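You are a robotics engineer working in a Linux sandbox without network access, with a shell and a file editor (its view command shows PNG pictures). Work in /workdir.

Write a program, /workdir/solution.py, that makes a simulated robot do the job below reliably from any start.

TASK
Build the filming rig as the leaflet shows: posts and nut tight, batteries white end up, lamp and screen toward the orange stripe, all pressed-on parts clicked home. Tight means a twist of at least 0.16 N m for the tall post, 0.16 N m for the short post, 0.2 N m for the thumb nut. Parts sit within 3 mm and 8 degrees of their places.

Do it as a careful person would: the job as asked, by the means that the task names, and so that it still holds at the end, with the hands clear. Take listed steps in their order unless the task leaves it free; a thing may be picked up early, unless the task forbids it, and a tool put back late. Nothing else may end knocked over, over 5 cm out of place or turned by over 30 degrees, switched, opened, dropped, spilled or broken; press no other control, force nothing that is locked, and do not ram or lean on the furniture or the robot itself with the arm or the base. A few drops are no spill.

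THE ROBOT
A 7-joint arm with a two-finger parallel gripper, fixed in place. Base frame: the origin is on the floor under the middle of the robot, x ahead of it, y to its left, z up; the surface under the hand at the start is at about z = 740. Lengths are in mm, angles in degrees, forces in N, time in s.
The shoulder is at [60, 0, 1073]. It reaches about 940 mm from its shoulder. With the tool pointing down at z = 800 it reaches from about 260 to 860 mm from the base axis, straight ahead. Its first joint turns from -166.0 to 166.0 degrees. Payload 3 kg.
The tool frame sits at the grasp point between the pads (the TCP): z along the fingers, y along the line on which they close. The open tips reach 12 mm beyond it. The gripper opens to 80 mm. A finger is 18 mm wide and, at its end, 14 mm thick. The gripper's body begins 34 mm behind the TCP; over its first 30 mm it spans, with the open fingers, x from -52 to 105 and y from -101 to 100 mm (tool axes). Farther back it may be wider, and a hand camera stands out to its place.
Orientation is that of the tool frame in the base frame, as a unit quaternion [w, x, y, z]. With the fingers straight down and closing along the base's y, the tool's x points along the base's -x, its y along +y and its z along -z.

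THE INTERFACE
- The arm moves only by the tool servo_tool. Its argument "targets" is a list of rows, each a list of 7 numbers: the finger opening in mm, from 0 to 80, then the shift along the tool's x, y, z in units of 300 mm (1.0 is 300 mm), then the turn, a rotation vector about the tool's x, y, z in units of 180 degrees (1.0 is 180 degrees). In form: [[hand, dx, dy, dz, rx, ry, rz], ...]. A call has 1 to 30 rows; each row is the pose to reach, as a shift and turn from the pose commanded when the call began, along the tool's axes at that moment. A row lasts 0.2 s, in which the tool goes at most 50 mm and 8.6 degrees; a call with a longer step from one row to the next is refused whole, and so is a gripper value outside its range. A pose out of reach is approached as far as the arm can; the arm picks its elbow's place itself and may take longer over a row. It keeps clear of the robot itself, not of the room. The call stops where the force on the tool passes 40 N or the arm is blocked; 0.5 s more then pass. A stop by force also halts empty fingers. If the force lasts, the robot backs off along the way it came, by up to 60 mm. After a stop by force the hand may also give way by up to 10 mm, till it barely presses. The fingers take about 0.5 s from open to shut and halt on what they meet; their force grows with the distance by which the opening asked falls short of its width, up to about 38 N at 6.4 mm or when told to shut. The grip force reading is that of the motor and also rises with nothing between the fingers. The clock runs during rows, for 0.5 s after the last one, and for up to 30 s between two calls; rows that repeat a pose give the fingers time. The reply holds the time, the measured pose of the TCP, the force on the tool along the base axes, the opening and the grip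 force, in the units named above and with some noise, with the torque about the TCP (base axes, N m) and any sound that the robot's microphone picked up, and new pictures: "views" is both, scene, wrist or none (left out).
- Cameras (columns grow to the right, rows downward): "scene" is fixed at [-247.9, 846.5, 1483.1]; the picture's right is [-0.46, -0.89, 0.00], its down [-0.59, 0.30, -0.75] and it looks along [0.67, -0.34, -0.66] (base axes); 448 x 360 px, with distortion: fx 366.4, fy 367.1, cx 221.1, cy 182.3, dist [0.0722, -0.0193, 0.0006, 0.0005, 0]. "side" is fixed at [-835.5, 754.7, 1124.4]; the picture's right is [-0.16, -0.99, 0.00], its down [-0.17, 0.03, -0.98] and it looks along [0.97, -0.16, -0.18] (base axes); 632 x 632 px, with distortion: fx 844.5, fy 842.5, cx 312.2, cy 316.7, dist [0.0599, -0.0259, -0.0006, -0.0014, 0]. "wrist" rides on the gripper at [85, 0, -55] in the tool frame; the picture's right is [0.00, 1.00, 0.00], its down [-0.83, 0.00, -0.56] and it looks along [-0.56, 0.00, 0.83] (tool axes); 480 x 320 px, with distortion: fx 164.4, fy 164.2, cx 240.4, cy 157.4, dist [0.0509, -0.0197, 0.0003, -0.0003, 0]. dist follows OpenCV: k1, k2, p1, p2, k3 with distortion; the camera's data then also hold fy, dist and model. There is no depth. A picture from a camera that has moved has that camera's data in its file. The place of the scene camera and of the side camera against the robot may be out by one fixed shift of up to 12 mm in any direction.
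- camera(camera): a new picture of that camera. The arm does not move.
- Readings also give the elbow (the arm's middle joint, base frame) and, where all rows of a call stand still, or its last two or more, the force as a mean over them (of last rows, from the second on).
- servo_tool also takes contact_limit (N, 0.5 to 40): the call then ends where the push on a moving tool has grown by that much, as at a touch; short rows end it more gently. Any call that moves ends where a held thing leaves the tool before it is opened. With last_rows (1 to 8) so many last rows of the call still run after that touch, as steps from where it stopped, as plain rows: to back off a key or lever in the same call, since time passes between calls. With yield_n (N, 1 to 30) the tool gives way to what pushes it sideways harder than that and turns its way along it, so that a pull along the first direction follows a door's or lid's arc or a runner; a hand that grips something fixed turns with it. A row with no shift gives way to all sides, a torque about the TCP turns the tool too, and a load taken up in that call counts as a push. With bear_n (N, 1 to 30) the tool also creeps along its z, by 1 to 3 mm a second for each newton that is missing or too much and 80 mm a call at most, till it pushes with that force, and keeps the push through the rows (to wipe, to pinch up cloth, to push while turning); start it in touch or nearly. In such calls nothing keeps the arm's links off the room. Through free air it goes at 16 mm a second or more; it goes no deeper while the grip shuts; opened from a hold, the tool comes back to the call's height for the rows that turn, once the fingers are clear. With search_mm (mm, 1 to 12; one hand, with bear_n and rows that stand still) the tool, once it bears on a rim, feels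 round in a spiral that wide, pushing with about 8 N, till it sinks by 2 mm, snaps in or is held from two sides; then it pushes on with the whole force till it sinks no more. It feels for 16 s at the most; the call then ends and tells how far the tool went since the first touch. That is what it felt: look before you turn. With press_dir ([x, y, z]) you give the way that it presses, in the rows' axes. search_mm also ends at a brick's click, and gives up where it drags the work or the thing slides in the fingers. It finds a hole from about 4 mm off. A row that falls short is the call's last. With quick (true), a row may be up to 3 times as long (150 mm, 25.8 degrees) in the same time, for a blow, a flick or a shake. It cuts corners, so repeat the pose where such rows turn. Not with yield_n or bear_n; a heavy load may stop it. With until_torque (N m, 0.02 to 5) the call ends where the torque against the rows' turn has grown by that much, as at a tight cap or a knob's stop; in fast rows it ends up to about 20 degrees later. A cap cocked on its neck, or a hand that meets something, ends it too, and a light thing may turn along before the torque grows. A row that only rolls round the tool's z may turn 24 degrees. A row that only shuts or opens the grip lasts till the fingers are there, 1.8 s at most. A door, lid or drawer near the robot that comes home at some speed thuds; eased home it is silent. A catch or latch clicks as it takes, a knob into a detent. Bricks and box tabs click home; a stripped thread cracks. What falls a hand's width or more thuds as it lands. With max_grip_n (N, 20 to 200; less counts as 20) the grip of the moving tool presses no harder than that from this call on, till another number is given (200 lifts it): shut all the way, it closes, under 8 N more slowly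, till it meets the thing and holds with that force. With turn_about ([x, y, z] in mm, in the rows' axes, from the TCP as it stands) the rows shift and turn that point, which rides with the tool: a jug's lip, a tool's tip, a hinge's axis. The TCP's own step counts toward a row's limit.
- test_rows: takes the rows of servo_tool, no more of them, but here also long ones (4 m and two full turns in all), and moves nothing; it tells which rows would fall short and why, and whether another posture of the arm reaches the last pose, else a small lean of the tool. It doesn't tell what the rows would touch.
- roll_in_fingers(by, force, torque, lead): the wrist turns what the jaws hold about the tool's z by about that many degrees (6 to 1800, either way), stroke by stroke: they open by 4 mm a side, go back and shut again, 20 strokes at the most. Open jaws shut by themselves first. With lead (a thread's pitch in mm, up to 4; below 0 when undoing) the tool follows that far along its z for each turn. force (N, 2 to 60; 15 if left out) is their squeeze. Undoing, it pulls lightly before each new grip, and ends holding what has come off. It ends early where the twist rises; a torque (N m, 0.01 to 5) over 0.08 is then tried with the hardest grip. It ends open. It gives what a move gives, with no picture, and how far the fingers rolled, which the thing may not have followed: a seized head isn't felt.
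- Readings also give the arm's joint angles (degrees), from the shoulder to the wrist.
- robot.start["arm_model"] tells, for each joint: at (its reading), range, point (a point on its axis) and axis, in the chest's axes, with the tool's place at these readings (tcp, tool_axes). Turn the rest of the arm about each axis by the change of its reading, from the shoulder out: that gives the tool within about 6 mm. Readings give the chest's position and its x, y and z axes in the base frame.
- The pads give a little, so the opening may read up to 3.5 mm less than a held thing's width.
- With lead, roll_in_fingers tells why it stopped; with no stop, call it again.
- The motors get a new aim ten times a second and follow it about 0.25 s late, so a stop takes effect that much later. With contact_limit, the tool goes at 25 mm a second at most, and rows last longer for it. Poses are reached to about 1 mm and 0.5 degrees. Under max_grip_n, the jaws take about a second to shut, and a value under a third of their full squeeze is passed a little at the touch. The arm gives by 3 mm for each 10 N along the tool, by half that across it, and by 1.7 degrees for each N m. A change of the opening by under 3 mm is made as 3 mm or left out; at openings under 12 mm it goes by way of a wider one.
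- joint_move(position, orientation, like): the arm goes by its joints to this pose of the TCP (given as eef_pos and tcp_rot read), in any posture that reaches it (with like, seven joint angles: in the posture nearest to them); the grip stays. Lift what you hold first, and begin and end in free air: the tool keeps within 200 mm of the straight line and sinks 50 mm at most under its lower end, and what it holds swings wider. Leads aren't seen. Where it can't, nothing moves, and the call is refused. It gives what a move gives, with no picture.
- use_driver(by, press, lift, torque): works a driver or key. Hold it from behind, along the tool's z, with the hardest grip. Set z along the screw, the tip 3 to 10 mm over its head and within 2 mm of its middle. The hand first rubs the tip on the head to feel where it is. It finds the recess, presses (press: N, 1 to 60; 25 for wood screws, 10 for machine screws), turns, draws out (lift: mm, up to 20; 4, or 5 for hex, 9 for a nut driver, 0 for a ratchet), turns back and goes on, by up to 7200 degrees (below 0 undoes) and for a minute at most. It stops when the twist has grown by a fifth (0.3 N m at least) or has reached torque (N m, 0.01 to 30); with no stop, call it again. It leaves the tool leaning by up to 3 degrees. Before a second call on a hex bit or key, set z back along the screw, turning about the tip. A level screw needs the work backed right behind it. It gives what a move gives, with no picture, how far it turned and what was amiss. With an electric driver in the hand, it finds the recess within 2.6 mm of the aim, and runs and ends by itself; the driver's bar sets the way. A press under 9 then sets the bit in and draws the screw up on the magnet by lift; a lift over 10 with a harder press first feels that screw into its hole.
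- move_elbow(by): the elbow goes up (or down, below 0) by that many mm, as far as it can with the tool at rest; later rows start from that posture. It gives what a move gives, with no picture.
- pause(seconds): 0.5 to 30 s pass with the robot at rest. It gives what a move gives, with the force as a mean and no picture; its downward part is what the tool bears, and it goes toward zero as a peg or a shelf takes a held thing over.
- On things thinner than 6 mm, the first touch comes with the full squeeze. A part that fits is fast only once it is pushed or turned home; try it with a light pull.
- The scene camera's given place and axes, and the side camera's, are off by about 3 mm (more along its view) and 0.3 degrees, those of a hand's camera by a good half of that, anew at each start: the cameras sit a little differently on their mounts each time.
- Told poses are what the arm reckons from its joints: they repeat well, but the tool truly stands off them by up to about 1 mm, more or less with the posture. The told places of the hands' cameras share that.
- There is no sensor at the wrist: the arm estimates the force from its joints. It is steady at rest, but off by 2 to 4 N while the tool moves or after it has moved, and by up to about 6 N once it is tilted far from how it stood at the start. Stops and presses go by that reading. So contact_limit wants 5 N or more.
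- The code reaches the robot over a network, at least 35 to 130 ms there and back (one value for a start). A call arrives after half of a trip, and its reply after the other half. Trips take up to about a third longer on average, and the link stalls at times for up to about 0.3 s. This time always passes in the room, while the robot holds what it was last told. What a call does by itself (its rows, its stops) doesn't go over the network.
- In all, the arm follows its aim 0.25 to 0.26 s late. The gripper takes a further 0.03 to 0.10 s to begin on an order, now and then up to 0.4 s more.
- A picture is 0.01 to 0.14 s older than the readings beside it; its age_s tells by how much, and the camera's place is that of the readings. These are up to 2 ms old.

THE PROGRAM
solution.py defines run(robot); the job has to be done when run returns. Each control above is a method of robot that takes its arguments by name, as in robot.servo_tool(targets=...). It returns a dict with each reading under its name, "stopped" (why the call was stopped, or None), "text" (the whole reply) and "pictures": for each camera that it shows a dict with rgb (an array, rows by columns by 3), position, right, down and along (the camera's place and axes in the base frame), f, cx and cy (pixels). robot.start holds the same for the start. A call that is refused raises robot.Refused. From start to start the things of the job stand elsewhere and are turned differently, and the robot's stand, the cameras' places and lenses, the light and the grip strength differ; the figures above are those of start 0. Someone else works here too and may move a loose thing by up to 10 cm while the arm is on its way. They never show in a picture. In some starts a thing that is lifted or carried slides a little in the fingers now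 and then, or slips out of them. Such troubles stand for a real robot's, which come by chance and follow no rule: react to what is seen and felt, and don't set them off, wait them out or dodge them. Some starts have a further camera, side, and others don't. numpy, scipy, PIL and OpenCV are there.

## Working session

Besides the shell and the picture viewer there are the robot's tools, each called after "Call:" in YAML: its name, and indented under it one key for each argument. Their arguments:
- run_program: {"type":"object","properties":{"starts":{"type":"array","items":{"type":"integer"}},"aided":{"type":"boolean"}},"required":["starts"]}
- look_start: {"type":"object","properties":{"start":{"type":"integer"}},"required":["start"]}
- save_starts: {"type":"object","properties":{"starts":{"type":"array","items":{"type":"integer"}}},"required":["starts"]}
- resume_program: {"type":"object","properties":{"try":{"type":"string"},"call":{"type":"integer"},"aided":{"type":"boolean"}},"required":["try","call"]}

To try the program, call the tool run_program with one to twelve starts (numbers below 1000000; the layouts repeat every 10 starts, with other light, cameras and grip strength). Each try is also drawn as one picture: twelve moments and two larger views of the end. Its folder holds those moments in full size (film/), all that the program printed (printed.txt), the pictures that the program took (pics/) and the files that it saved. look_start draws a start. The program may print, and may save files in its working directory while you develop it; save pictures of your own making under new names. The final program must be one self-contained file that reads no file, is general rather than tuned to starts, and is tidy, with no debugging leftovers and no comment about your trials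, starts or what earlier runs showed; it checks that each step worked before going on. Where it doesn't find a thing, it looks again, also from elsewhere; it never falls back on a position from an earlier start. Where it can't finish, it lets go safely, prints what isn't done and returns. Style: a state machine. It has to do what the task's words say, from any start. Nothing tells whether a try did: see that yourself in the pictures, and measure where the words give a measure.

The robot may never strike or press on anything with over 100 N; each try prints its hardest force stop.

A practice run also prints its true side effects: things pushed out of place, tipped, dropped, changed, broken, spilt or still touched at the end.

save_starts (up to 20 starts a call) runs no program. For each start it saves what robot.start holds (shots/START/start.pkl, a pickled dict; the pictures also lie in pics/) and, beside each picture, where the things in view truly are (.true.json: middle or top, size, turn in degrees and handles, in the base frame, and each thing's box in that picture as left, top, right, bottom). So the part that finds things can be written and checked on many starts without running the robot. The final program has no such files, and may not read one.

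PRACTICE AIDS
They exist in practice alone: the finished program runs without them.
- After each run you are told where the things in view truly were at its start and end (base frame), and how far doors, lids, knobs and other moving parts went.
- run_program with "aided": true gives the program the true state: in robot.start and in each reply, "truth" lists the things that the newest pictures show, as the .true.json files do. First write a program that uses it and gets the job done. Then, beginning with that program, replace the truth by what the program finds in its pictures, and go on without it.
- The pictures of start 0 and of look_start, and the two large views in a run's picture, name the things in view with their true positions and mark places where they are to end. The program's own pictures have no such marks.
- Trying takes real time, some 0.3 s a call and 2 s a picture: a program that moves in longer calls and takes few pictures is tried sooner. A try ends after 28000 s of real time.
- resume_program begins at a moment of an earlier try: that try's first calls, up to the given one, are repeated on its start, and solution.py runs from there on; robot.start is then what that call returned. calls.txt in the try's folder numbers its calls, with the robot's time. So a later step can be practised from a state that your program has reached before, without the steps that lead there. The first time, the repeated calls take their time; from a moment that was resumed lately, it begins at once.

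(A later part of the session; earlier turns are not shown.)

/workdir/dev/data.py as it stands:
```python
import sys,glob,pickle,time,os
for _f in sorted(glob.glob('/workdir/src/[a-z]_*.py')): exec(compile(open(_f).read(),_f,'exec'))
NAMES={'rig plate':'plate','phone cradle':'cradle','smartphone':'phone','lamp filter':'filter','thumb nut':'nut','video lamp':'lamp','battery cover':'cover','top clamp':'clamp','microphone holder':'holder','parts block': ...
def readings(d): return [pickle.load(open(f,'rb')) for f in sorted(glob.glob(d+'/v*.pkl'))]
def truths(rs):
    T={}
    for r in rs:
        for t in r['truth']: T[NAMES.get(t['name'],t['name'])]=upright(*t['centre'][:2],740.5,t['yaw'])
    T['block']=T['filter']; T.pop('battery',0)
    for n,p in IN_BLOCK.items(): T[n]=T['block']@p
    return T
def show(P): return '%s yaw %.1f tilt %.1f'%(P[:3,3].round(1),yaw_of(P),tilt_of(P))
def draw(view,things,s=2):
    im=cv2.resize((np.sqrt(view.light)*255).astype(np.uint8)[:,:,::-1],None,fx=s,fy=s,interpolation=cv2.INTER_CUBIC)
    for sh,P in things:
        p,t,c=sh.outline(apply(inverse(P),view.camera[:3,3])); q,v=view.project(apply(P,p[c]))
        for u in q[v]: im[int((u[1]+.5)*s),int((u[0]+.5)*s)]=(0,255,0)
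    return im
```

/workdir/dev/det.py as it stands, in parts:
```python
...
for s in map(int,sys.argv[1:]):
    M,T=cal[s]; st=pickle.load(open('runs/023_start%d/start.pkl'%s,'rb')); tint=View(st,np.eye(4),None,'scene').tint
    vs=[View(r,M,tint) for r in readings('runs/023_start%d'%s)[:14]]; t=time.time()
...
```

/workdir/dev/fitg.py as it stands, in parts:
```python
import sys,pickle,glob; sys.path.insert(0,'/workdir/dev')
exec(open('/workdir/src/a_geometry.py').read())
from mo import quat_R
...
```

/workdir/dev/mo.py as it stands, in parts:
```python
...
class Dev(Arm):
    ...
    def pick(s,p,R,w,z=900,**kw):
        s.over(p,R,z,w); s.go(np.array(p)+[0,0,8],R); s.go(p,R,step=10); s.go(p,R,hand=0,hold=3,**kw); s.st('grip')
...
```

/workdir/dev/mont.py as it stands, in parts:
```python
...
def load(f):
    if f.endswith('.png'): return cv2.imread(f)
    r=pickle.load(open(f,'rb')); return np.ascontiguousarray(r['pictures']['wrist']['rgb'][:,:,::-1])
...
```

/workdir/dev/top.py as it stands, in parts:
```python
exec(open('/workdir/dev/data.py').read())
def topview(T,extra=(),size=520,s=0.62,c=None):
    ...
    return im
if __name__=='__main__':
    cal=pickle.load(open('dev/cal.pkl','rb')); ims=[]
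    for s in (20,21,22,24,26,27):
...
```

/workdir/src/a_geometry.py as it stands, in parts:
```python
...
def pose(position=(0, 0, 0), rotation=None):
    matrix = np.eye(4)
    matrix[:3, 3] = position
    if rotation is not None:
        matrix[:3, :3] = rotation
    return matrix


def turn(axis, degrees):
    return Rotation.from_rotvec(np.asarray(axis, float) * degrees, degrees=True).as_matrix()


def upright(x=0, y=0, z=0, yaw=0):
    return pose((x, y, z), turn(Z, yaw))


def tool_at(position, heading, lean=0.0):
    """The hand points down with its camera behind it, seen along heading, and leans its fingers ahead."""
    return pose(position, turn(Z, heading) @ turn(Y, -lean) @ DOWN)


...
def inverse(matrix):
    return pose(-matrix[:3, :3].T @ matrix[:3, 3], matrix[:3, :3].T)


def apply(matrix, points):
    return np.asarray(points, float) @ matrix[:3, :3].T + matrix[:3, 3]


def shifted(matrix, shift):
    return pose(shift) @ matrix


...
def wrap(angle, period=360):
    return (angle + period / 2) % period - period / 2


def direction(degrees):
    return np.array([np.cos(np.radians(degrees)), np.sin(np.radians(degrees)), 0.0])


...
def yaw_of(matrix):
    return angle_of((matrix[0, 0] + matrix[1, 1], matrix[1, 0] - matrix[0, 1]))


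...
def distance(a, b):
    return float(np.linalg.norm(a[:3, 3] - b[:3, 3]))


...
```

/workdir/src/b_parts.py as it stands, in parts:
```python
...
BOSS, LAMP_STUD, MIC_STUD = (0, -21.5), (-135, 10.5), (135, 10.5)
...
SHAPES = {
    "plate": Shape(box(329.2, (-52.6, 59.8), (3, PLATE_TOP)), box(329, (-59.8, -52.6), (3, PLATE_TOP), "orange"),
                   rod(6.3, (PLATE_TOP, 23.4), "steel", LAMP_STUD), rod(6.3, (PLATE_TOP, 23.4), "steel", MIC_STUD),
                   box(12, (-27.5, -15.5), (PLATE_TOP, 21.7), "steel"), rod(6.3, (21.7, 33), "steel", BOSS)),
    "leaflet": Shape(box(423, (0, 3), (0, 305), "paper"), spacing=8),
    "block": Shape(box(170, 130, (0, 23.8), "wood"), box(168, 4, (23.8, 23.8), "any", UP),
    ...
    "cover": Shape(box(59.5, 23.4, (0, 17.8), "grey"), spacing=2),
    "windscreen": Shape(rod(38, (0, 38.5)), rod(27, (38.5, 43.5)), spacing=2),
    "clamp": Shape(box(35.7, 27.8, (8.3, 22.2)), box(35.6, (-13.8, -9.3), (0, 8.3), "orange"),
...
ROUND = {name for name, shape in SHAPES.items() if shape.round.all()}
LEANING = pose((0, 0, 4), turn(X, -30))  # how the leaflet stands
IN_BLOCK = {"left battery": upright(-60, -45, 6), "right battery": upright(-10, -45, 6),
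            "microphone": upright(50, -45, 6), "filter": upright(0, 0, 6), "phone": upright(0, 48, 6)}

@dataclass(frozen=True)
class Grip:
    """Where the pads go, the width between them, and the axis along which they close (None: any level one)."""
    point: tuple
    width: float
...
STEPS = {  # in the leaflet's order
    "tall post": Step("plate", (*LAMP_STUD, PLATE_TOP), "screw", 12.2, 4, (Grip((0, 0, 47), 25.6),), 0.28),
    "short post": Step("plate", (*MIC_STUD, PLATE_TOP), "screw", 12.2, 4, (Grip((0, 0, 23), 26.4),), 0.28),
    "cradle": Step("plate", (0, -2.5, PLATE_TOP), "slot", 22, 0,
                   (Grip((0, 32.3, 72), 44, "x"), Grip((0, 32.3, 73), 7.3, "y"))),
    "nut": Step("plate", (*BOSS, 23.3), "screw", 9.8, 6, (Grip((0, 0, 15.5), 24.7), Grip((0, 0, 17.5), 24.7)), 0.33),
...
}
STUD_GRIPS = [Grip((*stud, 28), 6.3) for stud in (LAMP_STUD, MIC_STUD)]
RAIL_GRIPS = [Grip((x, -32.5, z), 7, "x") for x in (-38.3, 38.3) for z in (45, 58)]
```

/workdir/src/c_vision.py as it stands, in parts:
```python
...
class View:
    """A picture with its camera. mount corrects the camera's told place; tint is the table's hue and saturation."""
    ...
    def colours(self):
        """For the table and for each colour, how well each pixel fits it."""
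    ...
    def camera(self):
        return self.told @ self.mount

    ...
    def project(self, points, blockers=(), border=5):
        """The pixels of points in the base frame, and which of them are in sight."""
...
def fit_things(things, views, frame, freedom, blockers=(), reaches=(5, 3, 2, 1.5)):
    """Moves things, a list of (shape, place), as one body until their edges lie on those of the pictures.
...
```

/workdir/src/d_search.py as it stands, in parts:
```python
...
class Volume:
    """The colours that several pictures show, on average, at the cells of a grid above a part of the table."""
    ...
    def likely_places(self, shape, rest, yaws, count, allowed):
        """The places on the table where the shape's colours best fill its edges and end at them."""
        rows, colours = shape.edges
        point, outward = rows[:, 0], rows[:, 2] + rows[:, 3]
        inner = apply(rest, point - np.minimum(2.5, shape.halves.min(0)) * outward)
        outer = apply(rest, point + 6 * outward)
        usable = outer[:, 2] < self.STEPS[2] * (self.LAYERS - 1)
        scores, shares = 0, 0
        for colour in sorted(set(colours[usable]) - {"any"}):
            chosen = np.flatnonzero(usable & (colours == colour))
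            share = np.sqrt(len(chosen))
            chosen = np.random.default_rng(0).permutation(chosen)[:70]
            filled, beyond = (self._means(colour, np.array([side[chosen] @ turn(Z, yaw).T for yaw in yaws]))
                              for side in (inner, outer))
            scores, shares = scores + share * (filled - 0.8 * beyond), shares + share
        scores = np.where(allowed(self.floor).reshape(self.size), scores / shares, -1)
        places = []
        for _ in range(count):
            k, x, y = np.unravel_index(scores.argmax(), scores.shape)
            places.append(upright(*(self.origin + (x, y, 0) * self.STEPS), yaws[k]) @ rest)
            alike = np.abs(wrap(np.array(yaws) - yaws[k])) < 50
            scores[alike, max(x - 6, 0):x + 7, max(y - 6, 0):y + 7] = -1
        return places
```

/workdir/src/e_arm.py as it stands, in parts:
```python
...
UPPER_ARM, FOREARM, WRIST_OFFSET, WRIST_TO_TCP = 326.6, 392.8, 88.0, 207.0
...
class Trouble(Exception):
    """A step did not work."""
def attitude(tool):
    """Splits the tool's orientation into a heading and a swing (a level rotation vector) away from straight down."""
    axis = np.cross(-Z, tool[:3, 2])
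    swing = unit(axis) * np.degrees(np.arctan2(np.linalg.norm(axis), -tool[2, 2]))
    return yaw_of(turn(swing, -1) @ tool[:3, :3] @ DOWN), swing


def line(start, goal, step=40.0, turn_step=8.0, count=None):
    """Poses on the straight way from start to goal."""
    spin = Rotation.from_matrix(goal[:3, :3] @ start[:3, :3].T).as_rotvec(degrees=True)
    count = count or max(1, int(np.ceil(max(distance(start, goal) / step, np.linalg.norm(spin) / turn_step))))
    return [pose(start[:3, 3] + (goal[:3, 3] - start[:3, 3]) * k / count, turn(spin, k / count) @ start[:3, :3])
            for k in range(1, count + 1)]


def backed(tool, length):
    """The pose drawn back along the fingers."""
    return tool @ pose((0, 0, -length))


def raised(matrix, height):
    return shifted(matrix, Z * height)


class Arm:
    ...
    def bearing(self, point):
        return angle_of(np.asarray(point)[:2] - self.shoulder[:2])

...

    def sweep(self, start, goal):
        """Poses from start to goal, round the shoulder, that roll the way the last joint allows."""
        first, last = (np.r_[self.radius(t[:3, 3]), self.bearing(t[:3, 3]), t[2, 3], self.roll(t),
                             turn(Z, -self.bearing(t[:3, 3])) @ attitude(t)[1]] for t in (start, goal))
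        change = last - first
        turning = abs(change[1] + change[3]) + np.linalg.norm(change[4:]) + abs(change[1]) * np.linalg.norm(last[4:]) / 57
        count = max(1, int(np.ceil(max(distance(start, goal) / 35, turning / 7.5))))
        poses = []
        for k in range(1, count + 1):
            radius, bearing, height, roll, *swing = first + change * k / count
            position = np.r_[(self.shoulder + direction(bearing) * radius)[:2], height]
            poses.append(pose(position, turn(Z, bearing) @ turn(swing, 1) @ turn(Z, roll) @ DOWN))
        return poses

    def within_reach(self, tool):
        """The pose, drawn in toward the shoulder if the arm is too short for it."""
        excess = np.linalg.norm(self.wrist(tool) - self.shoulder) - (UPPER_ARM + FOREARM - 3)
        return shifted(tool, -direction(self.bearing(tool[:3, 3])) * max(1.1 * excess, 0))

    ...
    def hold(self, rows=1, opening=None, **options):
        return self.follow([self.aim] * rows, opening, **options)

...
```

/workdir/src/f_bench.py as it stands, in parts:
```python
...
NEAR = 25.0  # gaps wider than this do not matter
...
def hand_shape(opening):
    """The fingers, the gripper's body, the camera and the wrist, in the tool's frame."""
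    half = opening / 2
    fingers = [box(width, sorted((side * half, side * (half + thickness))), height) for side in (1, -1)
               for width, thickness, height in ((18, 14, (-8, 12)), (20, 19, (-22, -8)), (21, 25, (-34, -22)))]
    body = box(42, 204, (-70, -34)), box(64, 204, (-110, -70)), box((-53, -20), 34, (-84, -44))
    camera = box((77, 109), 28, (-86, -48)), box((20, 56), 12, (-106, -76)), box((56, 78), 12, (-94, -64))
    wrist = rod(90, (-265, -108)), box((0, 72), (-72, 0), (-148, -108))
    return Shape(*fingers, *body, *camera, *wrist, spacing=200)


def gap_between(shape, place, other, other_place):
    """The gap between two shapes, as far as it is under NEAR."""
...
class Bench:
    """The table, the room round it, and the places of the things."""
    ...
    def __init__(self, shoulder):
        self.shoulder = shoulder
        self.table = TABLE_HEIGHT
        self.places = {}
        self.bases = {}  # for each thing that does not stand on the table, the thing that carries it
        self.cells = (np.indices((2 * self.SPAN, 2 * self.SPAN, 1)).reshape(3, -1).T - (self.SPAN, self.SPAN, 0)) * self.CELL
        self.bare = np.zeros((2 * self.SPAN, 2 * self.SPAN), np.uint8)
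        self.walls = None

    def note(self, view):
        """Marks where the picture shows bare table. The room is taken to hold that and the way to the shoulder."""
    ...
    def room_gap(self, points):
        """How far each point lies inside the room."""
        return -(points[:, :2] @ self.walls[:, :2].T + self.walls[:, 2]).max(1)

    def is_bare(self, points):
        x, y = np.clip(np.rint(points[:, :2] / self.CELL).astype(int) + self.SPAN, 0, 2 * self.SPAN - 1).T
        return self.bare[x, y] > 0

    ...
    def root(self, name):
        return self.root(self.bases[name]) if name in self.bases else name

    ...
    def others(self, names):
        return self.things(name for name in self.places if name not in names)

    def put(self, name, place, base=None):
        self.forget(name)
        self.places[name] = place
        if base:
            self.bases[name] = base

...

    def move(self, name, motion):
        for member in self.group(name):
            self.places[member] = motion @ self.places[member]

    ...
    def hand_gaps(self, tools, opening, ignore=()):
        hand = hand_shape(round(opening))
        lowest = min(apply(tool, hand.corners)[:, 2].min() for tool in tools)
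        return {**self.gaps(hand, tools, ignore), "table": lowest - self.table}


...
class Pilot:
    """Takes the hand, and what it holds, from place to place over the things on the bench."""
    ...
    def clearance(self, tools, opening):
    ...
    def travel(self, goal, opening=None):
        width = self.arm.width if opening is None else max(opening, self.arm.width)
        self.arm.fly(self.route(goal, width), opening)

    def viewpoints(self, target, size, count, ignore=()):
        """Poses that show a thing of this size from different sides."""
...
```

```bash
cd /workdir; python3 - <<'EOF'
p='/workdir/src/f_bench.py'; s=open(p).read()
s=s.replace('''        self.cells = (np''','''        self.missing = {name: {name: np.eye(4)} for name in LOOSE}  # each with the poses of all that it carries
        self.missing["block"].update(IN_BLOCK)
        self.cells = (np''')
s=s.replace("self.bases = {}  #",'self.bases = dict.fromkeys(IN_BLOCK, "block")  #').replace("for each thing that does not stand on the table, the thing that carries it","what each thing sits in or on, if not the table")
s=s.replace('''    def move(self, name, motion):''','''    def lose(self, name):
        back = inverse(self.places[name])
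        self.missing[name] = {member: back @ self.places.pop(member) for member in self.group(name)}

    def regain(self, name, place):
        self.places.update({member: place @ inside for member, inside in self.missing.pop(name).items()})

    def move(self, name, motion):''')
open(p,'w').write(s)
p='/workdir/src/b_parts.py'; s=open(p).read()
s=s.replace('''

@dataclass(frozen=True)
class Grip''','''LOOSE = [name for name in SHAPES if name not in IN_BLOCK]  # what stands on the table at first


@dataclass(frozen=True)
class Grip''')
s=s.replace('''STUD_GRIPS = [Grip((*stud, 28), 6.3) for stud in (LAMP_STUD, MIC_STUD)]
RAIL_GRIPS = [Grip((x, -32.5, z), 7, "x") for x in (-38.3, 38.3) for z in (45, 58)]
''','''STUD_GRIPS = {"tall post": Grip((*LAMP_STUD, 28), 6.3), "short post": Grip((*MIC_STUD, 28), 6.3)}
RAIL_GRIPS = [Grip((x, -32.5, z), 7, "x") for x in (-38.3, 38.3) for z in (45, 58)]
PUSH_GRIPS = [Grip((x, -82, 19), width, "x") for x, width in ((0, 67), (20, 50), (-20, 50))]
''')
open(p,'w').write(s)
EOF
cat > src/g_finder.py <<'EOF'


# ---------------------------------------------------------------- finding things

CONVINCING = 0.22  # the evidence that a fit needs
YAW_STEPS = {"plate": 4, "leaflet": 6, "block": 10, "lamp": 10, "cradle": 10}


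class Finder:
    """Keeps the bench's places true with the cameras."""

    def __init__(self, arm, bench, pilot):
        self.arm, self.bench, self.pilot = arm, bench, pilot
        self.mount = np.eye(4)
        scene = View(arm.reading, self.mount, camera="scene")
        self.tint = scene.tint
        bench.note(scene)
        self.bearing = self._bearing_of_job(scene)

    def _bearing_of_job(self, scene):
        """The way from the shoulder to the orange and wooden things that the fixed camera sees."""
        cells = self.bench.cells + Z * (self.bench.table + 10)
        pixels, visible = scene.project(cells)
        visible &= (self.bench.room_gap(cells) > 0) & (np.linalg.norm(cells - self.arm.shoulder, axis=1) < 1050)
        weights = scene.at(scene.colours["orange"], pixels[visible]) + 1e-4
        return self.arm.bearing(np.average(cells[visible], axis=0, weights=weights))

    def look(self):
        reading = {**self.arm.reading, **self.arm.robot.camera(camera="wrist")}
        view = View(reading, self.mount, self.tint)
        saw(reading, view)  #dev
        if not self.pilot.load:
            self.bench.note(view)
        return view

    def look_from(self, tools):
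        views = []
        for tool in tools:
            self.pilot.travel(tool, 80)
            views.append(self.look())
        return views

    def stations(self, radius, height, sides, roll=0):
        """Poses on an arc round the shoulder, as far as they are free."""
        tools = [tool_at((*(self.arm.shoulder + direction(self.bearing + side) * radius)[:2], self.bench.table + height),
                         self.bearing + side + roll) for side in sides]
        return [tool for tool in tools if self.pilot.clearance([tool], 80) > 25]

    def overview(self, turned=0):
        return (self.look_from(self.stations(520, 340, (turned, turned - 15, turned + 15)))
                + self.look_from(self.stations(560, 250, np.arange(30, -31, -15) + turned)))

    def far_views(self, turned=0):
        return (self.look_from(self.stations(750, 250, np.array((-30, -15, 0, 15)) + turned, 80))
                + self.look_from(self.stations(750, 250, np.array((15, 30)) + turned, -80)))

    def survey(self):
        """Finds all things, and the camera's true mount from how the pictures agree on them."""
        self.arm.fly(self.arm.sweep(self.arm.aim, self.stations(520, 340, (0, -10, 10, -20, 20))[0]))
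        views = []
        for turned in (0, 40, -40):
            views = views[-8:] + self.overview(turned)
            self.search(("plate", "leaflet"), views)
            if "plate" in self.bench.places and "leaflet" in self.bench.places:
                break
        else:
            raise Trouble("the plate and the leaflet were not found")
        plate = self.bench.places["plate"]
        self.bearing = self.arm.bearing(plate[:3, 3])
        views += self.far_views()
        round_plate = [tool_at(apply(plate, spot), self.bearing + roll, lean) for spot, roll, lean in (
            ((70, -40, 190), -70, 10), ((60, -60, 165), 0, 15), ((-60, -70, 165), -20, 25), ((-80, -40, 190), 40, 0),
            ((0, -50, 180), 95, 10), ((0, -20, 210), 165, 0))]
        close = self.look_from([self.arm.within_reach(tool) for tool in round_plate if self.pilot.clearance([tool], 80) > 20])
        self.calibrate(["plate"], close, views)
        self.search(LOOSE, views + close)
        self.calibrate([name for name in LOOSE if name in self.bench.places and name != "leaflet"], views + close)

    def calibrate(self, names, views, others=()):
        before = self.bench.places[names[0]][2, 3]
        self.mount, places = calibrate(views, self.bench.things(names), self.bench.others(names))
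        rise = places[0][2, 3] - before
        self.bench.table += rise
        for name in [name for name in self.bench.places if name not in self.bench.bases]:
            motion = places[names.index(name)] @ inverse(self.bench.places[name]) if name in names else pose(Z * rise)
            self.bench.move(name, motion)
        for view in others:
            view.mount = self.mount
        log("mount", self.mount[:3, 3].round(2), "table %.2f" % self.bench.table)  #dev

    def search(self, names, views, middle=None, radius=620):
        """Searches the pictures for those of the things that are missing, within radius of middle."""
        bench = self.bench
        if middle is None:
            middle = self.arm.shoulder + direction(self.bearing) * 680

        def wanted(cells):
            return ((np.hypot(*(cells - middle)[:, :2].T) < radius) & (bench.room_gap(cells) > -10)
                    & (np.abs(np.hypot(*(cells - self.arm.shoulder)[:, :2].T) - 720) < 400))

        volume = Volume(views, middle - radius, middle + radius, bench.table, wanted)
        for name in [name for name in names if name in bench.missing]:
            allowed = wanted(volume.floor)
            for shape, place in bench.things(bench.places):
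                near = allowed & (np.linalg.norm(volume.floor - place[:3, 3], axis=1) < 2 * shape.radius + 20)
                allowed[near] = shape.gap(apply(inverse(place), volume.floor[near] + 5 * Z)) > 8
            yaws = [0] if name in ROUND else range(0, 360, YAW_STEPS.get(name, 15))
            places = volume.likely_places(SHAPES[name], LEANING if name == "leaflet" else np.eye(4), yaws, 5, allowed)
            judged = [self.judge(name, place, views) for place in places]
            evidence, place = max(judged, key=lambda pair: pair[0])
            log("search", name, " ".join("%.2f" % e for e, _ in judged), off(name, place))  #dev
            if evidence > CONVINCING:
                bench.regain(name, place)

    def judge(self, name, place, views):
        """Fits a missing thing near place; gives the evidence for it and the fitted place."""
        things = [(SHAPES[member], place @ inside) for member, inside in self.bench.missing[name].items()]
        views = sorted(views, key=lambda view: distance(view.camera, place))[:6]
        freedom = (15, 15, 0, 0, 0, 0 if name in ROUND else 15)
        fit = fit_things(things, views, pose(place[:3, 3]), freedom, self.bench.things(self.bench.places))
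        place = fit.motion @ place
        gaps = self.bench.gaps(SHAPES[name], [place], ["leaflet"])
        return fit.evidence * (min(gaps.values()) > -6 or name == "leaflet"), place

    def refit(self, name, views, slack=5.0, least=CONVINCING):
        """Corrects the place of a thing and of all that it carries; tells whether the pictures show it there."""
        bench, group = self.bench, self.bench.group(name)
        blockers = bench.others(group)
        if self.pilot.load:
            blockers.append((SHAPES[self.pilot.load[0]], views[-1].tool @ self.pilot.load[1]))
        freedom = (slack, slack, 0, 0, 0, 0 if name in ROUND else slack)
        reaches = (8, 5, 3, 2, 1.5) if slack > 4 else (4, 3, 2, 1.5)
        fit = fit_things(bench.things(group), views, pose(bench.places[name][:3, 3]), freedom, blockers, reaches)
        log("refit", name, told(fit, bench.places[name]), off(name, fit.motion @ bench.places[name]))  #dev
        if fit.evidence > least:
            bench.move(name, fit.motion)
        return fit.evidence > least

    def views_of(self, name, count=2):
        shape, place = SHAPES[name], self.bench.places[name]
        target = apply(place, (*shape.middle[:2], 0.8 * shape.high[2]))
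        return self.look_from(self.pilot.viewpoints(target, shape.radius, count, self.bench.group(name)))

    def locate(self, name):
        """Looks at a thing on the table from two sides, and farther round if it is not where it was."""
        views, last = self.views_of(name), self.bench.places[name][:3, 3]
        if not self.refit(name, views):
            self.bench.lose(name)
            views += self.look_from(self.pilot.viewpoints(last + 30 * Z, 200, 3))
            self.search([name], views, last, 170 + SHAPES[name].radius)

    def hunt(self):
        """Looks over the whole table for what is missing."""
        turned = np.random.default_rng().uniform(-8, 8)
        self.search(LOOSE, self.overview(turned) + self.far_views(turned))

    def held_pose(self, view):
        """The held part's pose in the tool's frame, corrected by the picture."""
        name, held = self.pilot.load
        fit = fit_things([(SHAPES[name], view.tool @ held)], [view], view.tool, (3, 0.3, 3, 0.3, 3, 0.3))
        log("held", name, told(fit, view.tool @ held, view.tool), off(name, fit.motion @ view.tool @ held), "was", off(name, view.tool @ held))  #dev
        return inverse(view.tool) @ fit.motion @ view.tool @ held if fit.support > 0.45 and name != "windscreen" else held
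EOF
sed -i 's/scores = np.where(allowed(self.floor).reshape(self.size)/scores = np.where(allowed.reshape(self.size)/' src/d_search.py
cat > src/h_planner.py <<'EOF'


# ---------------------------------------------------------------- planning

HOVER = 34  # how far back from a grasp the hand takes its last look
BLOCKED = 25  # the cost of having to move a loose part out of the way first
LEANS = (0, 8, -8, 15, -15, 22, -22, 30, -30)
FAR_LEANS = (*LEANS, 38, -38, 46, -46, 54, -54)
WORK_SPOTS = [(*LAMP_STUD, 60), (*MIC_STUD, 40), (0, 30, 85)]  # where the hand must stand upright over the plate


class Kind(Enum):
    MOUNT = "mount"
    PARK = "set aside"
    DRAG = "draw nearer"
    PUSH = "push back"


@dataclass
class Move:
    kind: Kind
    name: str
    grip: Grip
    grasp: np.ndarray  # the tool in the thing's frame
    goal: np.ndarray
    costs: Counter  # by cause; a thing in the way is named

    @property
    def cost(self):
        return sum(self.costs.values())


def dragged(place, handle, shift, radius):
    """The places of a thing that swings freely behind the handle it is drawn by; radius is that of its footing."""
    places, count = [], int(np.linalg.norm(shift) / 15) + 2
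    for _ in range(count):
        arm, step = (apply(place, handle) - place[:3, 3]) * (1, 1, 0), shift / count
        spin = np.degrees(np.cross(arm, step)[2] / (radius ** 2 + arm @ arm))
        place = upright(*(place[:3, 3] + step + arm - turn(Z, spin) @ arm), yaw_of(place) + spin)
        places.append(place)
    return places


class Planner:
    """Chooses how to take each thing and where to put it, within reach and clear of all else."""

    def __init__(self, arm, bench):
        self.arm, self.bench = arm, bench
        self.homes = {}  # where the plate and the block belong

    def is_loose(self, name):
        return name in STEPS and name not in self.bench.bases

    def crowding(self, gaps, margin):
        return Counter({name: max(margin + 5 - gap, 0) if gap >= margin else BLOCKED if self.is_loose(name) else np.inf
                        for name, gap in gaps.items()})

    def handling(self, name, place, grip, grasp, ignore=()):
        """The costs of having the hand at a thing: of coming to it, gripping it and rising."""
        tool = place @ grasp
        spare = self.arm.spare_reach(tool)
        if spare < 6:
            return Counter(reach=np.inf)
        approach = [backed(tool, length) for length in (0, HOVER / 2, HOVER)]
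        gaps = self.bench.hand_gaps(approach + [raised(tool, 20), raised(tool, 45)], grip.opening, [name, *ignore])
        gaps["itself"] = min(gap_between(hand_shape(round(grip.opening)), at, SHAPES[name], place) for at in approach)
        costs = self.crowding(gaps, 1.2) | self.crowding(self.bench.hand_gaps([tool], grip.width, [name, *ignore]), 1.2)
        return costs + Counter(reach=(30 - spare) / 5, lean=np.linalg.norm(attitude(tool)[1]) / 6,
                               roll=abs(self.arm.roll(tool)) / 120)

    def transfers(self, kind, name, goals, leans):
        """The ways to pick up a part and bring it to one of the goals."""
        place = self.bench.places[name]
        for (rank, grip), lean in itertools.product(enumerate(STEPS[name].grips), leans):
            grasps = grip.grasps([lean])
            picks = [(self.handling(name, place, grip, grasp), grasp) for grasp in grasps]
            picks = sorted((pick for pick in picks if sum(pick[0].values()) < np.inf), key=lambda p: sum(p[0].values()))
            for (costs, grasp), goal in itertools.product(picks[:1] if name in ROUND else picks, goals):
                for spun in [goal @ other @ inverse(grasp) for other in grasps] if name in ROUND else [goal]:
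                    yield Move(kind, name, grip, grasp, spun,
                               costs + self.handling(name, spun, grip, grasp) + Counter(grip=2 * rank))

    def mounts(self, name):
        seat = self.bench.seat(name)
        return self.transfers(Kind.MOUNT, name, [seat, seat @ upright(yaw=180)] if name == "cover" else [seat], LEANS)

    def parkings(self, name, avoid=(), distance_=0):
        """The ways to set a part down on bare table near at hand, at least distance_ from the points to avoid."""
        bench, place, shape = self.bench, self.bench.places[name], SHAPES[name]
        size, start = np.hypot(*np.maximum(-shape.low, shape.high)[:2]), self.arm.bearing(place[:3, 3])
        spots = [(*(self.arm.shoulder + direction(start + side) * radius)[:2], bench.table)
                 for radius in range(480, 750, 20) for side in np.arange(-50, 50, 2.5)]
        ring = np.array([direction(angle) * (size + 12) * share for angle in range(0, 360, 30) for share in (0, 0.5, 1)])
        goals = []
        for spot in sorted(spots, key=lambda spot: np.linalg.norm(spot - place[:3, 3])):
            goal = upright(*spot, yaw_of(place) + self.arm.bearing(spot) - start)
            if (all(np.hypot(*np.subtract(spot, point)[:2]) > distance_ + size for point in avoid)
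                    and all(distance(goal, other) > 50 for other in goals) and bench.is_bare(spot + ring).all()
                    and min(bench.gaps(shape, [goal], [name]).values()) >= NEAR):
                goals.append(goal)
                if len(goals) == 2:
                    break
        return self.transfers(Kind.PARK, name, goals, FAR_LEANS)

    def spare_reach(self, name, place):
        """How well the work on a thing, or on what it carries, would lie within reach if it stood at place."""
        if name == "plate":
            return min(self.arm.spare_reach(tool_at(spot, self.arm.bearing(spot))) for spot in apply(place, WORK_SPOTS))
        if name == "block":
            return min(self.spare_reach(item, place @ IN_BLOCK[item]) for item in self.bench.group(name)[1:])
        grip = STEPS[name].grips[0]
        tools = [place @ grip.grasps([0])[0]]
        return max(self.arm.spare_reach(tool_at(tool[:3, 3], self.arm.bearing(tool[:3, 3]))) for tool in tools)

    def handles(self, name):
        """The grips to draw a thing by, each with the part that it takes; and the radius of the thing's footing."""
        if name == "plate":
            return [(post, STEPS[post].grips[0]) if self.bench.bases.get(post) == name else (name, grip)
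                    for post, grip in STUD_GRIPS.items()], 130
        if name == "block":
            return [(item, STEPS[item].grips[0]) for item in self.bench.group(name)[1:] if item != "phone"], 75
        return [(name, grip) for grip in RAIL_GRIPS if name == "lamp"], 1e3

    def drags(self, name):
        """The ways to draw a thing over the table till it lies within reach."""
        bench, place, group = self.bench, self.bench.places[name], self.bench.group(name)
        handles, footing = self.handles(name)
        lack = 26 - self.spare_reach(name, place)
        for part, grip in handles:
            holds = [(self.handling(part, bench.places[part], grip, grasp), bench.places[part] @ grasp)
                     for grasp in grip.grasps(FAR_LEANS if part == name else LEANS)]
            holds = sorted((hold for hold in holds if sum(hold[0].values()) < np.inf), key=lambda h: sum(h[0].values()))
            for (costs, tool), side in itertools.product(holds[:3], range(-60, 61, 10)):
                handle, heading = apply(inverse(place), tool[:3, 3]), direction(self.arm.bearing(tool[:3, 3]) + 180 + side)
                ways = [(dragged(place, handle, heading * length, footing), length) for length in range(15, 230, 10)]
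                way, length = min(ways, key=lambda pair: self.shortfall(name, pair[0][-1]) + pair[1] / 30)
                if self.shortfall(name, way[-1]) < 0.7 * lack:
                    tools = line(tool, shifted(tool, heading * length), 20)
                    yield Move(Kind.DRAG, name, grip, inverse(place) @ tool, shifted(place, heading * length),
                               costs + self.crowding(bench.hand_gaps(tools, grip.opening, group), 4)
                               + self.crowding(bench.gaps(SHAPES[name], way[1:], group), 5)
                               + Counter(way=length / 30, lack=self.shortfall(name, way[-1]),
                                         spin=abs(wrap(yaw_of(way[-1]) - yaw_of(place))) / 3))

    def shortfall(self, name, place):
        astray = distance(place, self.homes[name]) - 44 if name == "plate" else 0
        return max(26 - self.spare_reach(name, place), 0) + max(astray, 0) / 2

    def pushes(self):
        place, home = self.bench.places["block"], self.homes["block"]
        way = line(place, home, 20)
        for grip in PUSH_GRIPS:
            for grasp in (tool_at(grip.point, heading, lean) for heading, lean in ((90, 0), (90, 15), (90, 30), (270, 0), (270, -20))):
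                yield Move(Kind.PUSH, "block", grip, grasp, home,
                           self.handling("block", place, grip, grasp) + self.handling("block", home, grip, grasp)
                           + self.crowding(self.bench.hand_gaps([at @ grasp for at in way], grip.opening, ["block"]), 3))

    def best(self, moves, depth=2):
        """The cheapest of the moves, or the move that clears its way; None if there is none."""
        moves = sorted((move for move in moves if move.cost < np.inf), key=lambda move: move.cost)
        for move in moves[:4]:
            blockers = [name for name, cost in move.costs.items() if cost >= BLOCKED and name in self.bench.places]
            if not blockers:
                return move
            place = self.bench.places[move.name]
            way = [place] if move.kind in (Kind.MOUNT, Kind.PARK) else line(place, move.goal, 20)
            avoid = [at[:3, 3] for at in (place, move.goal, *way)]
            clearing = depth and self.best(self.parkings(blockers[0], avoid, SHAPES[move.name].radius + 50), depth - 1)
            if clearing:
                return clearing
        return None

    def toward_mounting(self, name):
        """The next move that brings the part nearer to its place on the rig."""
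        for carrier in {"plate", self.bench.root(name)} - {name}:
            if self.spare_reach(carrier, self.bench.places[carrier]) < 13:
                move = self.best(self.drags(carrier))
                if move:
                    return move
        move = self.best(self.mounts(name))
        if not move and self.is_loose(name):
            move = self.best(self.parkings(name)) or self.best(self.drags(name))
        return move

    def screwing_arc(self, name):
        """The heading at which to begin a stroke, and how far the hand can turn from there."""
        grip = STEPS[name].grips[0]
        point, rolls = apply(self.bench.seat(name), grip.point), np.arange(ROLL_RANGE[1], ROLL_RANGE[0], -3)
        headings = self.arm.bearing(point) + rolls
        free = [min(self.bench.hand_gaps([tool_at(point, heading)], grip.opening, [name]).values()) > 2.5
                for heading in headings]
        runs = [[heading for heading, _ in run] for clear, run in itertools.groupby(zip(headings, free), lambda p: p[1]) if clear]
        run = max(runs, key=len, default=[0])
        if run[0] - run[-1] < 18:
            raise Trouble(f"there is no room to turn the {name}")
        spare = max(run[0] - run[-1] - 150, 0) / 2
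        return run[0] - spare, run[0] - run[-1] - 2 * spare
EOF
cat > dev/plan.py <<'EOF'
# kinematic dry run of the planner on the saved layouts
exec(open('/workdir/dev/data.py').read())
class R: pass
def setup(s):
    st=pickle.load(open('runs/023_start%d/start.pkl'%s,'rb')); r=R(); r.start=st; arm=Arm(r); b=Bench(arm.shoulder)
    M,T=pickle.load(open('dev/cal.pkl','rb'))[s]; sc=View(st,np.eye(4),None,'scene'); b.note(sc)
    for q in readings('runs/023_start%d'%s)[:14]: b.note(View(q,M,sc.tint))
    T=dict(T); T['leaflet']=T['leaflet']@pose((0,-76,0))@LEANING; b.table=T['plate'][2,3]
    for n in LOOSE: b.regain(n,T[n])
    return arm,b
def dry(arm,b,quiet=False):
    pl=Planner(arm,b); pl.homes={n:b.places[n] for n in('plate','block')}; pi=Pilot(arm,b); out=[]
    def do(m,t):
        P=b.places[m.name]; tool=P@m.grasp; g=m.goal@m.grasp
        lean=np.linalg.norm(attitude(tool)[1])
        bad={k:round(v) for k,v in m.costs.items() if v>3.5 and k not in('lean','reach','way')}
        if m.kind is not Kind.MOUNT or lean>1 or bad or m.costs['grip']: out.append('%s %s%s l%.0f%s'%(m.kind.name,m.name,' %.0f'%distance(P,m.goal) if m.kind is not Kind.MOUNT else '',lean,bad or ''))
        if m.kind is Kind.DRAG:
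            b.move(m.name,dragged(P,m.grasp[:3,3],m.goal[:3,3]-P[:3,3],pl.handles(m.name)[1])[-1]@inverse(P)); out[-1]+=' yaw %.0f'%wrap(yaw_of(b.places[m.name])-yaw_of(P))
        elif m.kind is Kind.PUSH: b.move(m.name,m.goal@inverse(P))
        else: b.put(m.name,m.goal,STEPS[m.name].base if m.kind is Kind.MOUNT else None)
    for n in STEPS:
        for k in range(7):
            t=time.time(); m=pl.toward_mounting(n)
            if not m: out.append('FAIL '+n); return out
            do(m,time.time()-t)
            if m.kind is Kind.MOUNT: break
        else: out.append('FAIL loop '+n); return out
        if STEPS[n].joint=='screw':
            try: out.append('arc %.0f'%pl.screwing_arc(n)[1])
            except Trouble as e: out.append('FAIL '+str(e))
        v=pi.viewpoints(apply(b.places[n],(0,0,.8*SHAPES[n].high[2])),SHAPES[n].radius,2,[n])
        if len(v)<2: out.append('views %s %d'%(n,len(v)))
    while distance(b.places['block'],pl.homes['block'])>25:
        m=pl.best(pl.pushes())
        if not m: out.append('FAIL push'); break
        do(m,0)
    out.append('plate moved %.0f'%distance(b.places['plate'],pl.homes['plate']))
    return out
if __name__=='__main__':
    for s in map(int,sys.argv[1:]):
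        arm,b=setup(s); t=time.time(); print(s,'; '.join(dry(arm,b)),'%.0fs'%(time.time()-t),flush=True)
EOF
export OMP_NUM_THREADS=1 OPENBLAS_NUM_THREADS=1; (python3 dev/plan.py 20 21 > /tmp/a.txt 2>&1 &  python3 dev/plan.py 22 27 >/tmp/b.txt 2>&1; wait); cat /tmp/a.txt /tmp/b.txt
```

```text
20 MOUNT tall post l8; arc 150; arc 150; MOUNT cradle l30; MOUNT nut l0; arc 27; DRAG lamp 115 l30 yaw -0; PARK lamp 43 l0; PARK lamp 0 l0; PARK lamp 0 l0; PARK lamp 0 l0; PARK lamp 0 l0; PARK lamp 0 l0; FAIL loop lamp 20s
21 DRAG plate 65 l30{'itself': 4, 'spin': 4} yaw 12; arc 150; arc 150; MOUNT cradle l15; MOUNT nut l0; arc 27; DRAG lamp 135 l30{'tall post': 4} yaw -0; PARK lamp 30 l0; PARK lamp 0 l0; PARK lamp 0 l0; PARK lamp 0 l0; PARK lamp 0 l0; PARK lamp 0 l0; FAIL loop lamp 23s
22 MOUNT tall post l30; arc 150; arc 150; MOUNT nut l0; arc 27; PARK cover 173 l22{'table': 6}; DRAG lamp 105 l15 yaw -0; PARK lamp 63 l0; PARK lamp 0 l0; PARK lamp 0 l0; PARK lamp 0 l0; PARK lamp 0 l0; FAIL loop lamp 28s
27 arc 150; MOUNT short post l15; arc 150; MOUNT nut l0; arc 30; PARK lamp 77 l0; PARK lamp 0 l0; PARK lamp 0 l0; PARK lamp 0 l0; PARK lamp 0 l0; PARK lamp 0 l0; PARK lamp 0 l0; FAIL loop lamp 20s
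```

```bash
cd /workdir; cat > /tmp/q.py <<'EOF'
__name__='x'
exec(open('/workdir/dev/plan.py').read())
arm,b=setup(27); pl=Planner(arm,b)
for n in ('tall post','short post','cradle'): b.put(n,b.seat(n),'plate')
g=STEPS['nut'].grips[0]; pt=apply(b.seat('nut'),g.point)
for r in range(196,130,-6):
    print(r,round(wrap(arm.bearing(pt)+r-yaw_of(b.places['plate']))),{k:round(v,1) for k,v in b.hand_gaps([tool_at(pt,arm.bearing(pt)+r)],g.opening,['nut']).items() if v<10})
b.put('nut',b.seat('nut'),'plate')
g=STEPS['lamp'].grips[0]
for gr in g.grasps([0]):
    print(pl.handling('lamp',b.places['lamp'],g,gr),pl.handling('lamp',b.seat('lamp'),g,gr))
EOF
python3 /tmp/q.py
```

```text
196 -59 {'cradle': np.float64(3.4)}
190 -65 {'cradle': np.float64(3.4)}
184 -71 {'cradle': np.float64(3.4)}
178 -77 {'cradle': np.float64(3.4)}
172 -83 {'cradle': np.float64(2.2)}
166 -89 {'cradle': np.float64(1.8)}
160 -95 {'cradle': np.float64(2.0)}
154 -101 {'cradle': np.float64(3.4)}
148 -107 {'cradle': np.float64(3.4)}
142 -113 {'cradle': np.float64(3.4)}
136 -119 {'cradle': np.float64(3.4)}
Counter({'reach': inf}) Counter({'reach': inf})
Counter({'roll': 0.3562360113098277}) Counter({'roll': 0.5399098986456633})
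```

```bash
cd /workdir; sed -i 's/box((20, 56), 12, (-106, -76)), box((56, 78), 12, (-94, -64))/box((20, 56), 12, (-106, -79)), box((56, 78), 12, (-94, -70))/' src/f_bench.py
sed -i 's/else: b.put(m.name,m.goal,STEPS/else: b.put(m.name,b.seat(m.name) if m.kind is Kind.MOUNT else m.goal,STEPS/' dev/plan.py
export OMP_NUM_THREADS=1 OPENBLAS_NUM_THREADS=1; (python3 dev/plan.py 20 21 23 25 28 > /tmp/a.txt 2>&1 &  python3 dev/plan.py 22 27 24 26 29 >/tmp/b.txt 2>&1; wait); cat /tmp/a.txt /tmp/b.txt
```

```text
20 MOUNT tall post l8; arc 150; arc 150; MOUNT cradle l30; MOUNT nut l0; arc 57; DRAG lamp 115 l30 yaw -0; DRAG block 65 l0{'spin': 5} yaw 15; FAIL left battery 47s
21 DRAG plate 65 l30{'itself': 4, 'spin': 4} yaw 12; arc 150; arc 150; MOUNT cradle l15; MOUNT nut l0; arc 63; DRAG lamp 135 l30{'tall post': 4} yaw -0; PARK windscreen 124 l0; DRAG block 95 l8 yaw 1; FAIL left battery 81s
23 arc 150; arc 150; MOUNT cradle l22; MOUNT nut l0; arc 57; DRAG lamp 125 l30 yaw 0; DRAG block 185 l8 yaw 1; FAIL left battery 47s
25 DRAG plate 35 l8 yaw 2; arc 150; arc 150; MOUNT cradle l30; MOUNT nut l0; arc 66; DRAG lamp 105 l22 yaw -0; DRAG block 85 l8 yaw -0; FAIL left battery 49s
28 arc 150; arc 150; FAIL cradle 7s
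22 MOUNT tall post l30; arc 150; arc 150; MOUNT nut l0; arc 60; PARK cover 173 l22{'table': 6}; DRAG lamp 105 l15 yaw -0; DRAG block 55 l8 yaw -0; FAIL left battery 60s
27 arc 150; MOUNT short post l15; arc 150; MOUNT nut l0; arc 69; FAIL left battery 28s
24 MOUNT tall post l30; arc 150; arc 144; MOUNT nut l0; arc 54; DRAG lamp 155 l30 yaw 0; DRAG block 65 l8 yaw 3; FAIL left battery 52s
26 DRAG plate 45 l15 yaw 6; arc 150; arc 138; MOUNT nut l0; arc 54; DRAG lamp 85 l8 yaw -0; PARK windscreen 116 l0; DRAG block 65 l8 yaw 1; FAIL left battery 81s
29 DRAG plate 55 l22{'itself': 4} yaw 9; MOUNT tall post l8; arc 150; arc 150; MOUNT cradle l30; MOUNT nut l0; arc 54; DRAG lamp 105 l38{'itself': 4} yaw 0; DRAG block 75 l0{'spin': 6} yaw 17; FAIL left battery 50s
```

```bash
cd /workdir; cat > /tmp/q.py <<'EOF'
__name__='x'
exec(open('/workdir/dev/plan.py').read())
fm=lambda c:{k:round(float(v),1) for k,v in c.items() if v>1}
arm,b=setup(27); pl=Planner(arm,b)
for n in list(STEPS)[:6]: b.put(n,b.seat(n),STEPS[n].base)
n='left battery'; g=STEPS[n].grips[0]
for gr in g.grasps([0])[::2]:
    print(round(attitude(gr)[0]),fm(pl.handling(n,b.places[n],g,gr)),fm(pl.handling(n,b.seat(n),g,gr)))
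arm,b=setup(28); pl=Planner(arm,b); n='cradle'; P=b.places[n]; print(show(P),arm.radius(P[:3,3]),wrap(yaw_of(P)+90-arm.bearing(P[:3,3])))
for g in STEPS[n].grips:
  for gr in g.grasps((15,30,38,46,54,-30,-38,-46,-54)):
    s=arm.spare_reach(P@gr)
    if s>-15: print(g.across,round(attitude(gr)[0]),attitude(gr)[1].round(),round(s),fm(pl.handling(n,P,g,gr)))
arm,b=setup(23); pl=Planner(arm,b); pl.homes={n:b.places[n] for n in('plate','block')}
for n in list(STEPS)[:6]: b.put(n,b.seat(n),STEPS[n].base)
print(show(inverse(b.places['plate'])@b.places['block']),[(n,round(pl.spare_reach(n,b.places[n]))) for n in IN_BLOCK])
for m in sorted(pl.drags('block'),key=lambda m:m.costs['way']+m.costs['lack'])[:12:2]: print(m.grip.point,(inverse(b.places['plate'])@m.goal)[:2,3].round(),fm(m.costs))
EOF
python3 /tmp/q.py
```

```text
0 {} {'reach': inf}
30 {} {'lamp': inf}
60 {} {'lamp': inf}
90 {'microphone': inf} {'lamp': inf}
120 {'filter': inf} {'lamp': inf}
150 {'filter': inf} {'lamp': inf}
180 {'microphone': inf, 'roll': 1.1} {'lamp': inf}
-150 {'roll': 1.4} {'lamp': inf}
-120 {'reach': inf} {'lamp': inf, 'roll': 1.0}
-90 {'reach': inf} {'lamp': inf, 'roll': 1.3}
-60 {'filter': inf, 'reach': 3.6} {'lamp': inf, 'roll': 1.5}
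-30 {'filter': inf} {'reach': inf}
[277.  845.4 739.9] yaw -39.3 tilt 0.0 872.8811842271621 -24.868142684878308
x 90 [38. -0.  0.] -9 {'reach': inf}
x 90 [46. -0.  0.] -1 {'reach': inf}
x 90 [54. -0.  0.] 3 {'reach': inf}
x -90 [38. -0.  0.] -9 {'reach': inf}
x -90 [46. -0.  0.] -1 {'reach': inf}
x -90 [54. -0.  0.] 3 {'reach': inf}
[322.8  28.4   0. ] yaw -13.9 tilt 0.0 [('left battery', 21), ('right battery', 17), ('microphone', 11), ('filter', -26), ('phone', -72)]
(0, 0, 49) [306. -65.] {'lean': 1.3, 'windscreen': 25.0, 'way': 3.2, 'spin': 2.4}
(0, 0, 49) [306. -65.] {'lean': 1.3, 'windscreen': 25.0, 'way': 3.2, 'spin': 2.4}
(0, 0, 49) [306. -65.] {'lean': 1.3, 'roll': 1.2, 'windscreen': 25.0, 'way': 3.2, 'spin': 2.4}
(0, 0, 49) [276. -66.] {'lean': 1.3, 'windscreen': 50.0, 'holder': inf, 'plate': 4.7, 'way': 3.5, 'spin': 6.8}
(0, 0, 49) [311. -76.] {'lean': 1.3, 'windscreen': 50.0, 'holder': 1.2, 'way': 3.5, 'spin': 9.6}
(0, 0, 49) [276. -66.] {'lean': 1.3, 'windscreen': 50.0, 'holder': inf, 'plate': 4.7, 'way': 3.5, 'spin': 6.8}
```

```bash
cd /workdir; python3 - <<'EOF'
p='/workdir/src/b_parts.py'; s=open(p).read()
s=s.replace('''RAIL_GRIPS = [Grip((x, -32.5, z), 7, "x") for x in (-38.3, 38.3) for z in (45, 58)]
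''','''NEAR_GRIPS = {"lamp": [Grip((x, -32.5, z), 7, "x") for x in (-38.3, 38.3) for z in (40, 55)],
              "cradle": [Grip((0, y, 18), 44, "x") for y in (0, -22)]}  # to draw a part by that is too far to lift
''')
open(p,'w').write(s)
p='/workdir/src/h_planner.py'; s=open(p).read()
s=s.replace('[(name, grip) for grip in RAIL_GRIPS if name == "lamp"]','[(name, grip) for grip in NEAR_GRIPS.get(name, ())]')
s=s.replace("Counter(way=length / 30, lack","Counter(way=(length / 30) ** 2, lack")
s=s.replace('''        place = self.bench.places[name]
        for (rank, grip), lean in''','''        place, step = self.bench.places[name], STEPS[name]
        above = step.rest if kind is Kind.MOUNT and step.joint != "snap" else 0
        for (rank, grip), lean in''').replace("enumerate(STEPS[name].grips), leans","enumerate(step.grips), leans").replace("self.handling(name, spun, grip, grasp)","self.handling(name, raised(spun, above), grip, grasp)")
s=s.replace('''        grip = STEPS[name].grips[0]
        tools = [place @ grip.grasps([0])[0]]
        return max(self.arm.spare_reach(tool_at(tool[:3, 3], self.arm.bearing(tool[:3, 3]))) for tool in tools)
''','''        return self.arm.spare_upright(apply(place, STEPS[name].grips[0].point))
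''').replace("min(self.arm.spare_reach(tool_at(spot, self.arm.bearing(spot))) for spot in apply(place, WORK_SPOTS))","min(map(self.arm.spare_upright, apply(place, WORK_SPOTS)))")
open(p,'w').write(s)
p='/workdir/src/e_arm.py'; s=open(p).read()
s=s.replace('''    def sweep(self''','''    def spare_upright(self, point):
        """How much farther the arm could stretch with the hand pointing down at this point."""
        rise = point[2] + WRIST_TO_TCP - self.shoulder[2]
        return UPPER_ARM + FOREARM - np.hypot(self.radius(point) - WRIST_OFFSET, rise)

    def sweep(self''')
open(p,'w').write(s)
p='/workdir/src/a_geometry.py'; s=open(p).read()
s=s.replace('''    return Rotation.from_rotvec(np.asarray(axis, float) * degrees, degrees=True).as_matrix()''','''    return cv2.Rodrigues(np.radians(np.asarray(axis, float) * degrees))[0]''')
open(p,'w').write(s)
EOF
cat > /tmp/q.py <<'EOF'
__name__='x'
exec(open('/workdir/dev/plan.py').read())
import cProfile,pstats
arm,b=setup(28); pr=cProfile.Profile(); pr.enable(); print(dry(arm,b)); pr.disable(); pstats.Stats(pr).sort_stats('cumtime').print_stats(16)
EOF
export OMP_NUM_THREADS=1 OPENBLAS_NUM_THREADS=1; python3 /tmp/q.py | cut -c1-420
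```

```text
['arc 150', 'arc 150', 'FAIL cradle']
         4644354 function calls (4570745 primitive calls) in 12.992 seconds

   Ordered by: cumulative time
   List reduced from 230 to 16 due to restriction <16>

   ncalls  tottime  percall  cumtime  percall filename:lineno(function)
        1    0.000    0.000   12.992   12.992 <string>:11(dry)
        3    0.000    0.000   12.380    4.127 /workdir/src/h_planner.py:172(toward_mounting)
 51663/34    0.032    0.000   12.373    0.364 {built-in method builtins.sorted}
        5    0.000    0.000   12.369    2.474 /workdir/src/h_planner.py:157(best)
      282    0.002    0.000   12.368    0.044 /workdir/src/h_planner.py:159(<genexpr>)
51441/31110    0.062    0.000   10.421    0.000 {built-in method builtins.min}
    86389    1.470    0.000   10.070    0.000 /workdir/src/f_bench.py:20(gap_between)
     1576    0.043    0.000    9.171    0.006 /workdir/src/f_bench.py:103(gaps)
   109752    0.065    0.000    8.938    0.000 /workdir/src/f_bench.py:108(<genexpr>)
     1509    0.013    0.000    8.671    0.006 /workdir/src/f_bench.py:111(hand_gaps)
     1020    0.032    0.000    8.578    0.008 /workdir/src/h_planner.py:58(handling)
      436    0.010    0.000    8.373    0.019 /workdir/src/h_planner.py:71(transfers)
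    18635    1.623    0.000    5.212    0.000 /workdir/src/a_geometry.py:147(gap)
       66    0.018    0.000    3.991    0.060 /workdir/src/h_planner.py:123(drags)
   169282    3.917    0.000    3.917    0.000 {method 'reduce' of 'numpy.ufunc' objects}
    24118    0.021    0.000    2.127    0.000 {method 'max' of 'numpy.ndarray' objects}
```

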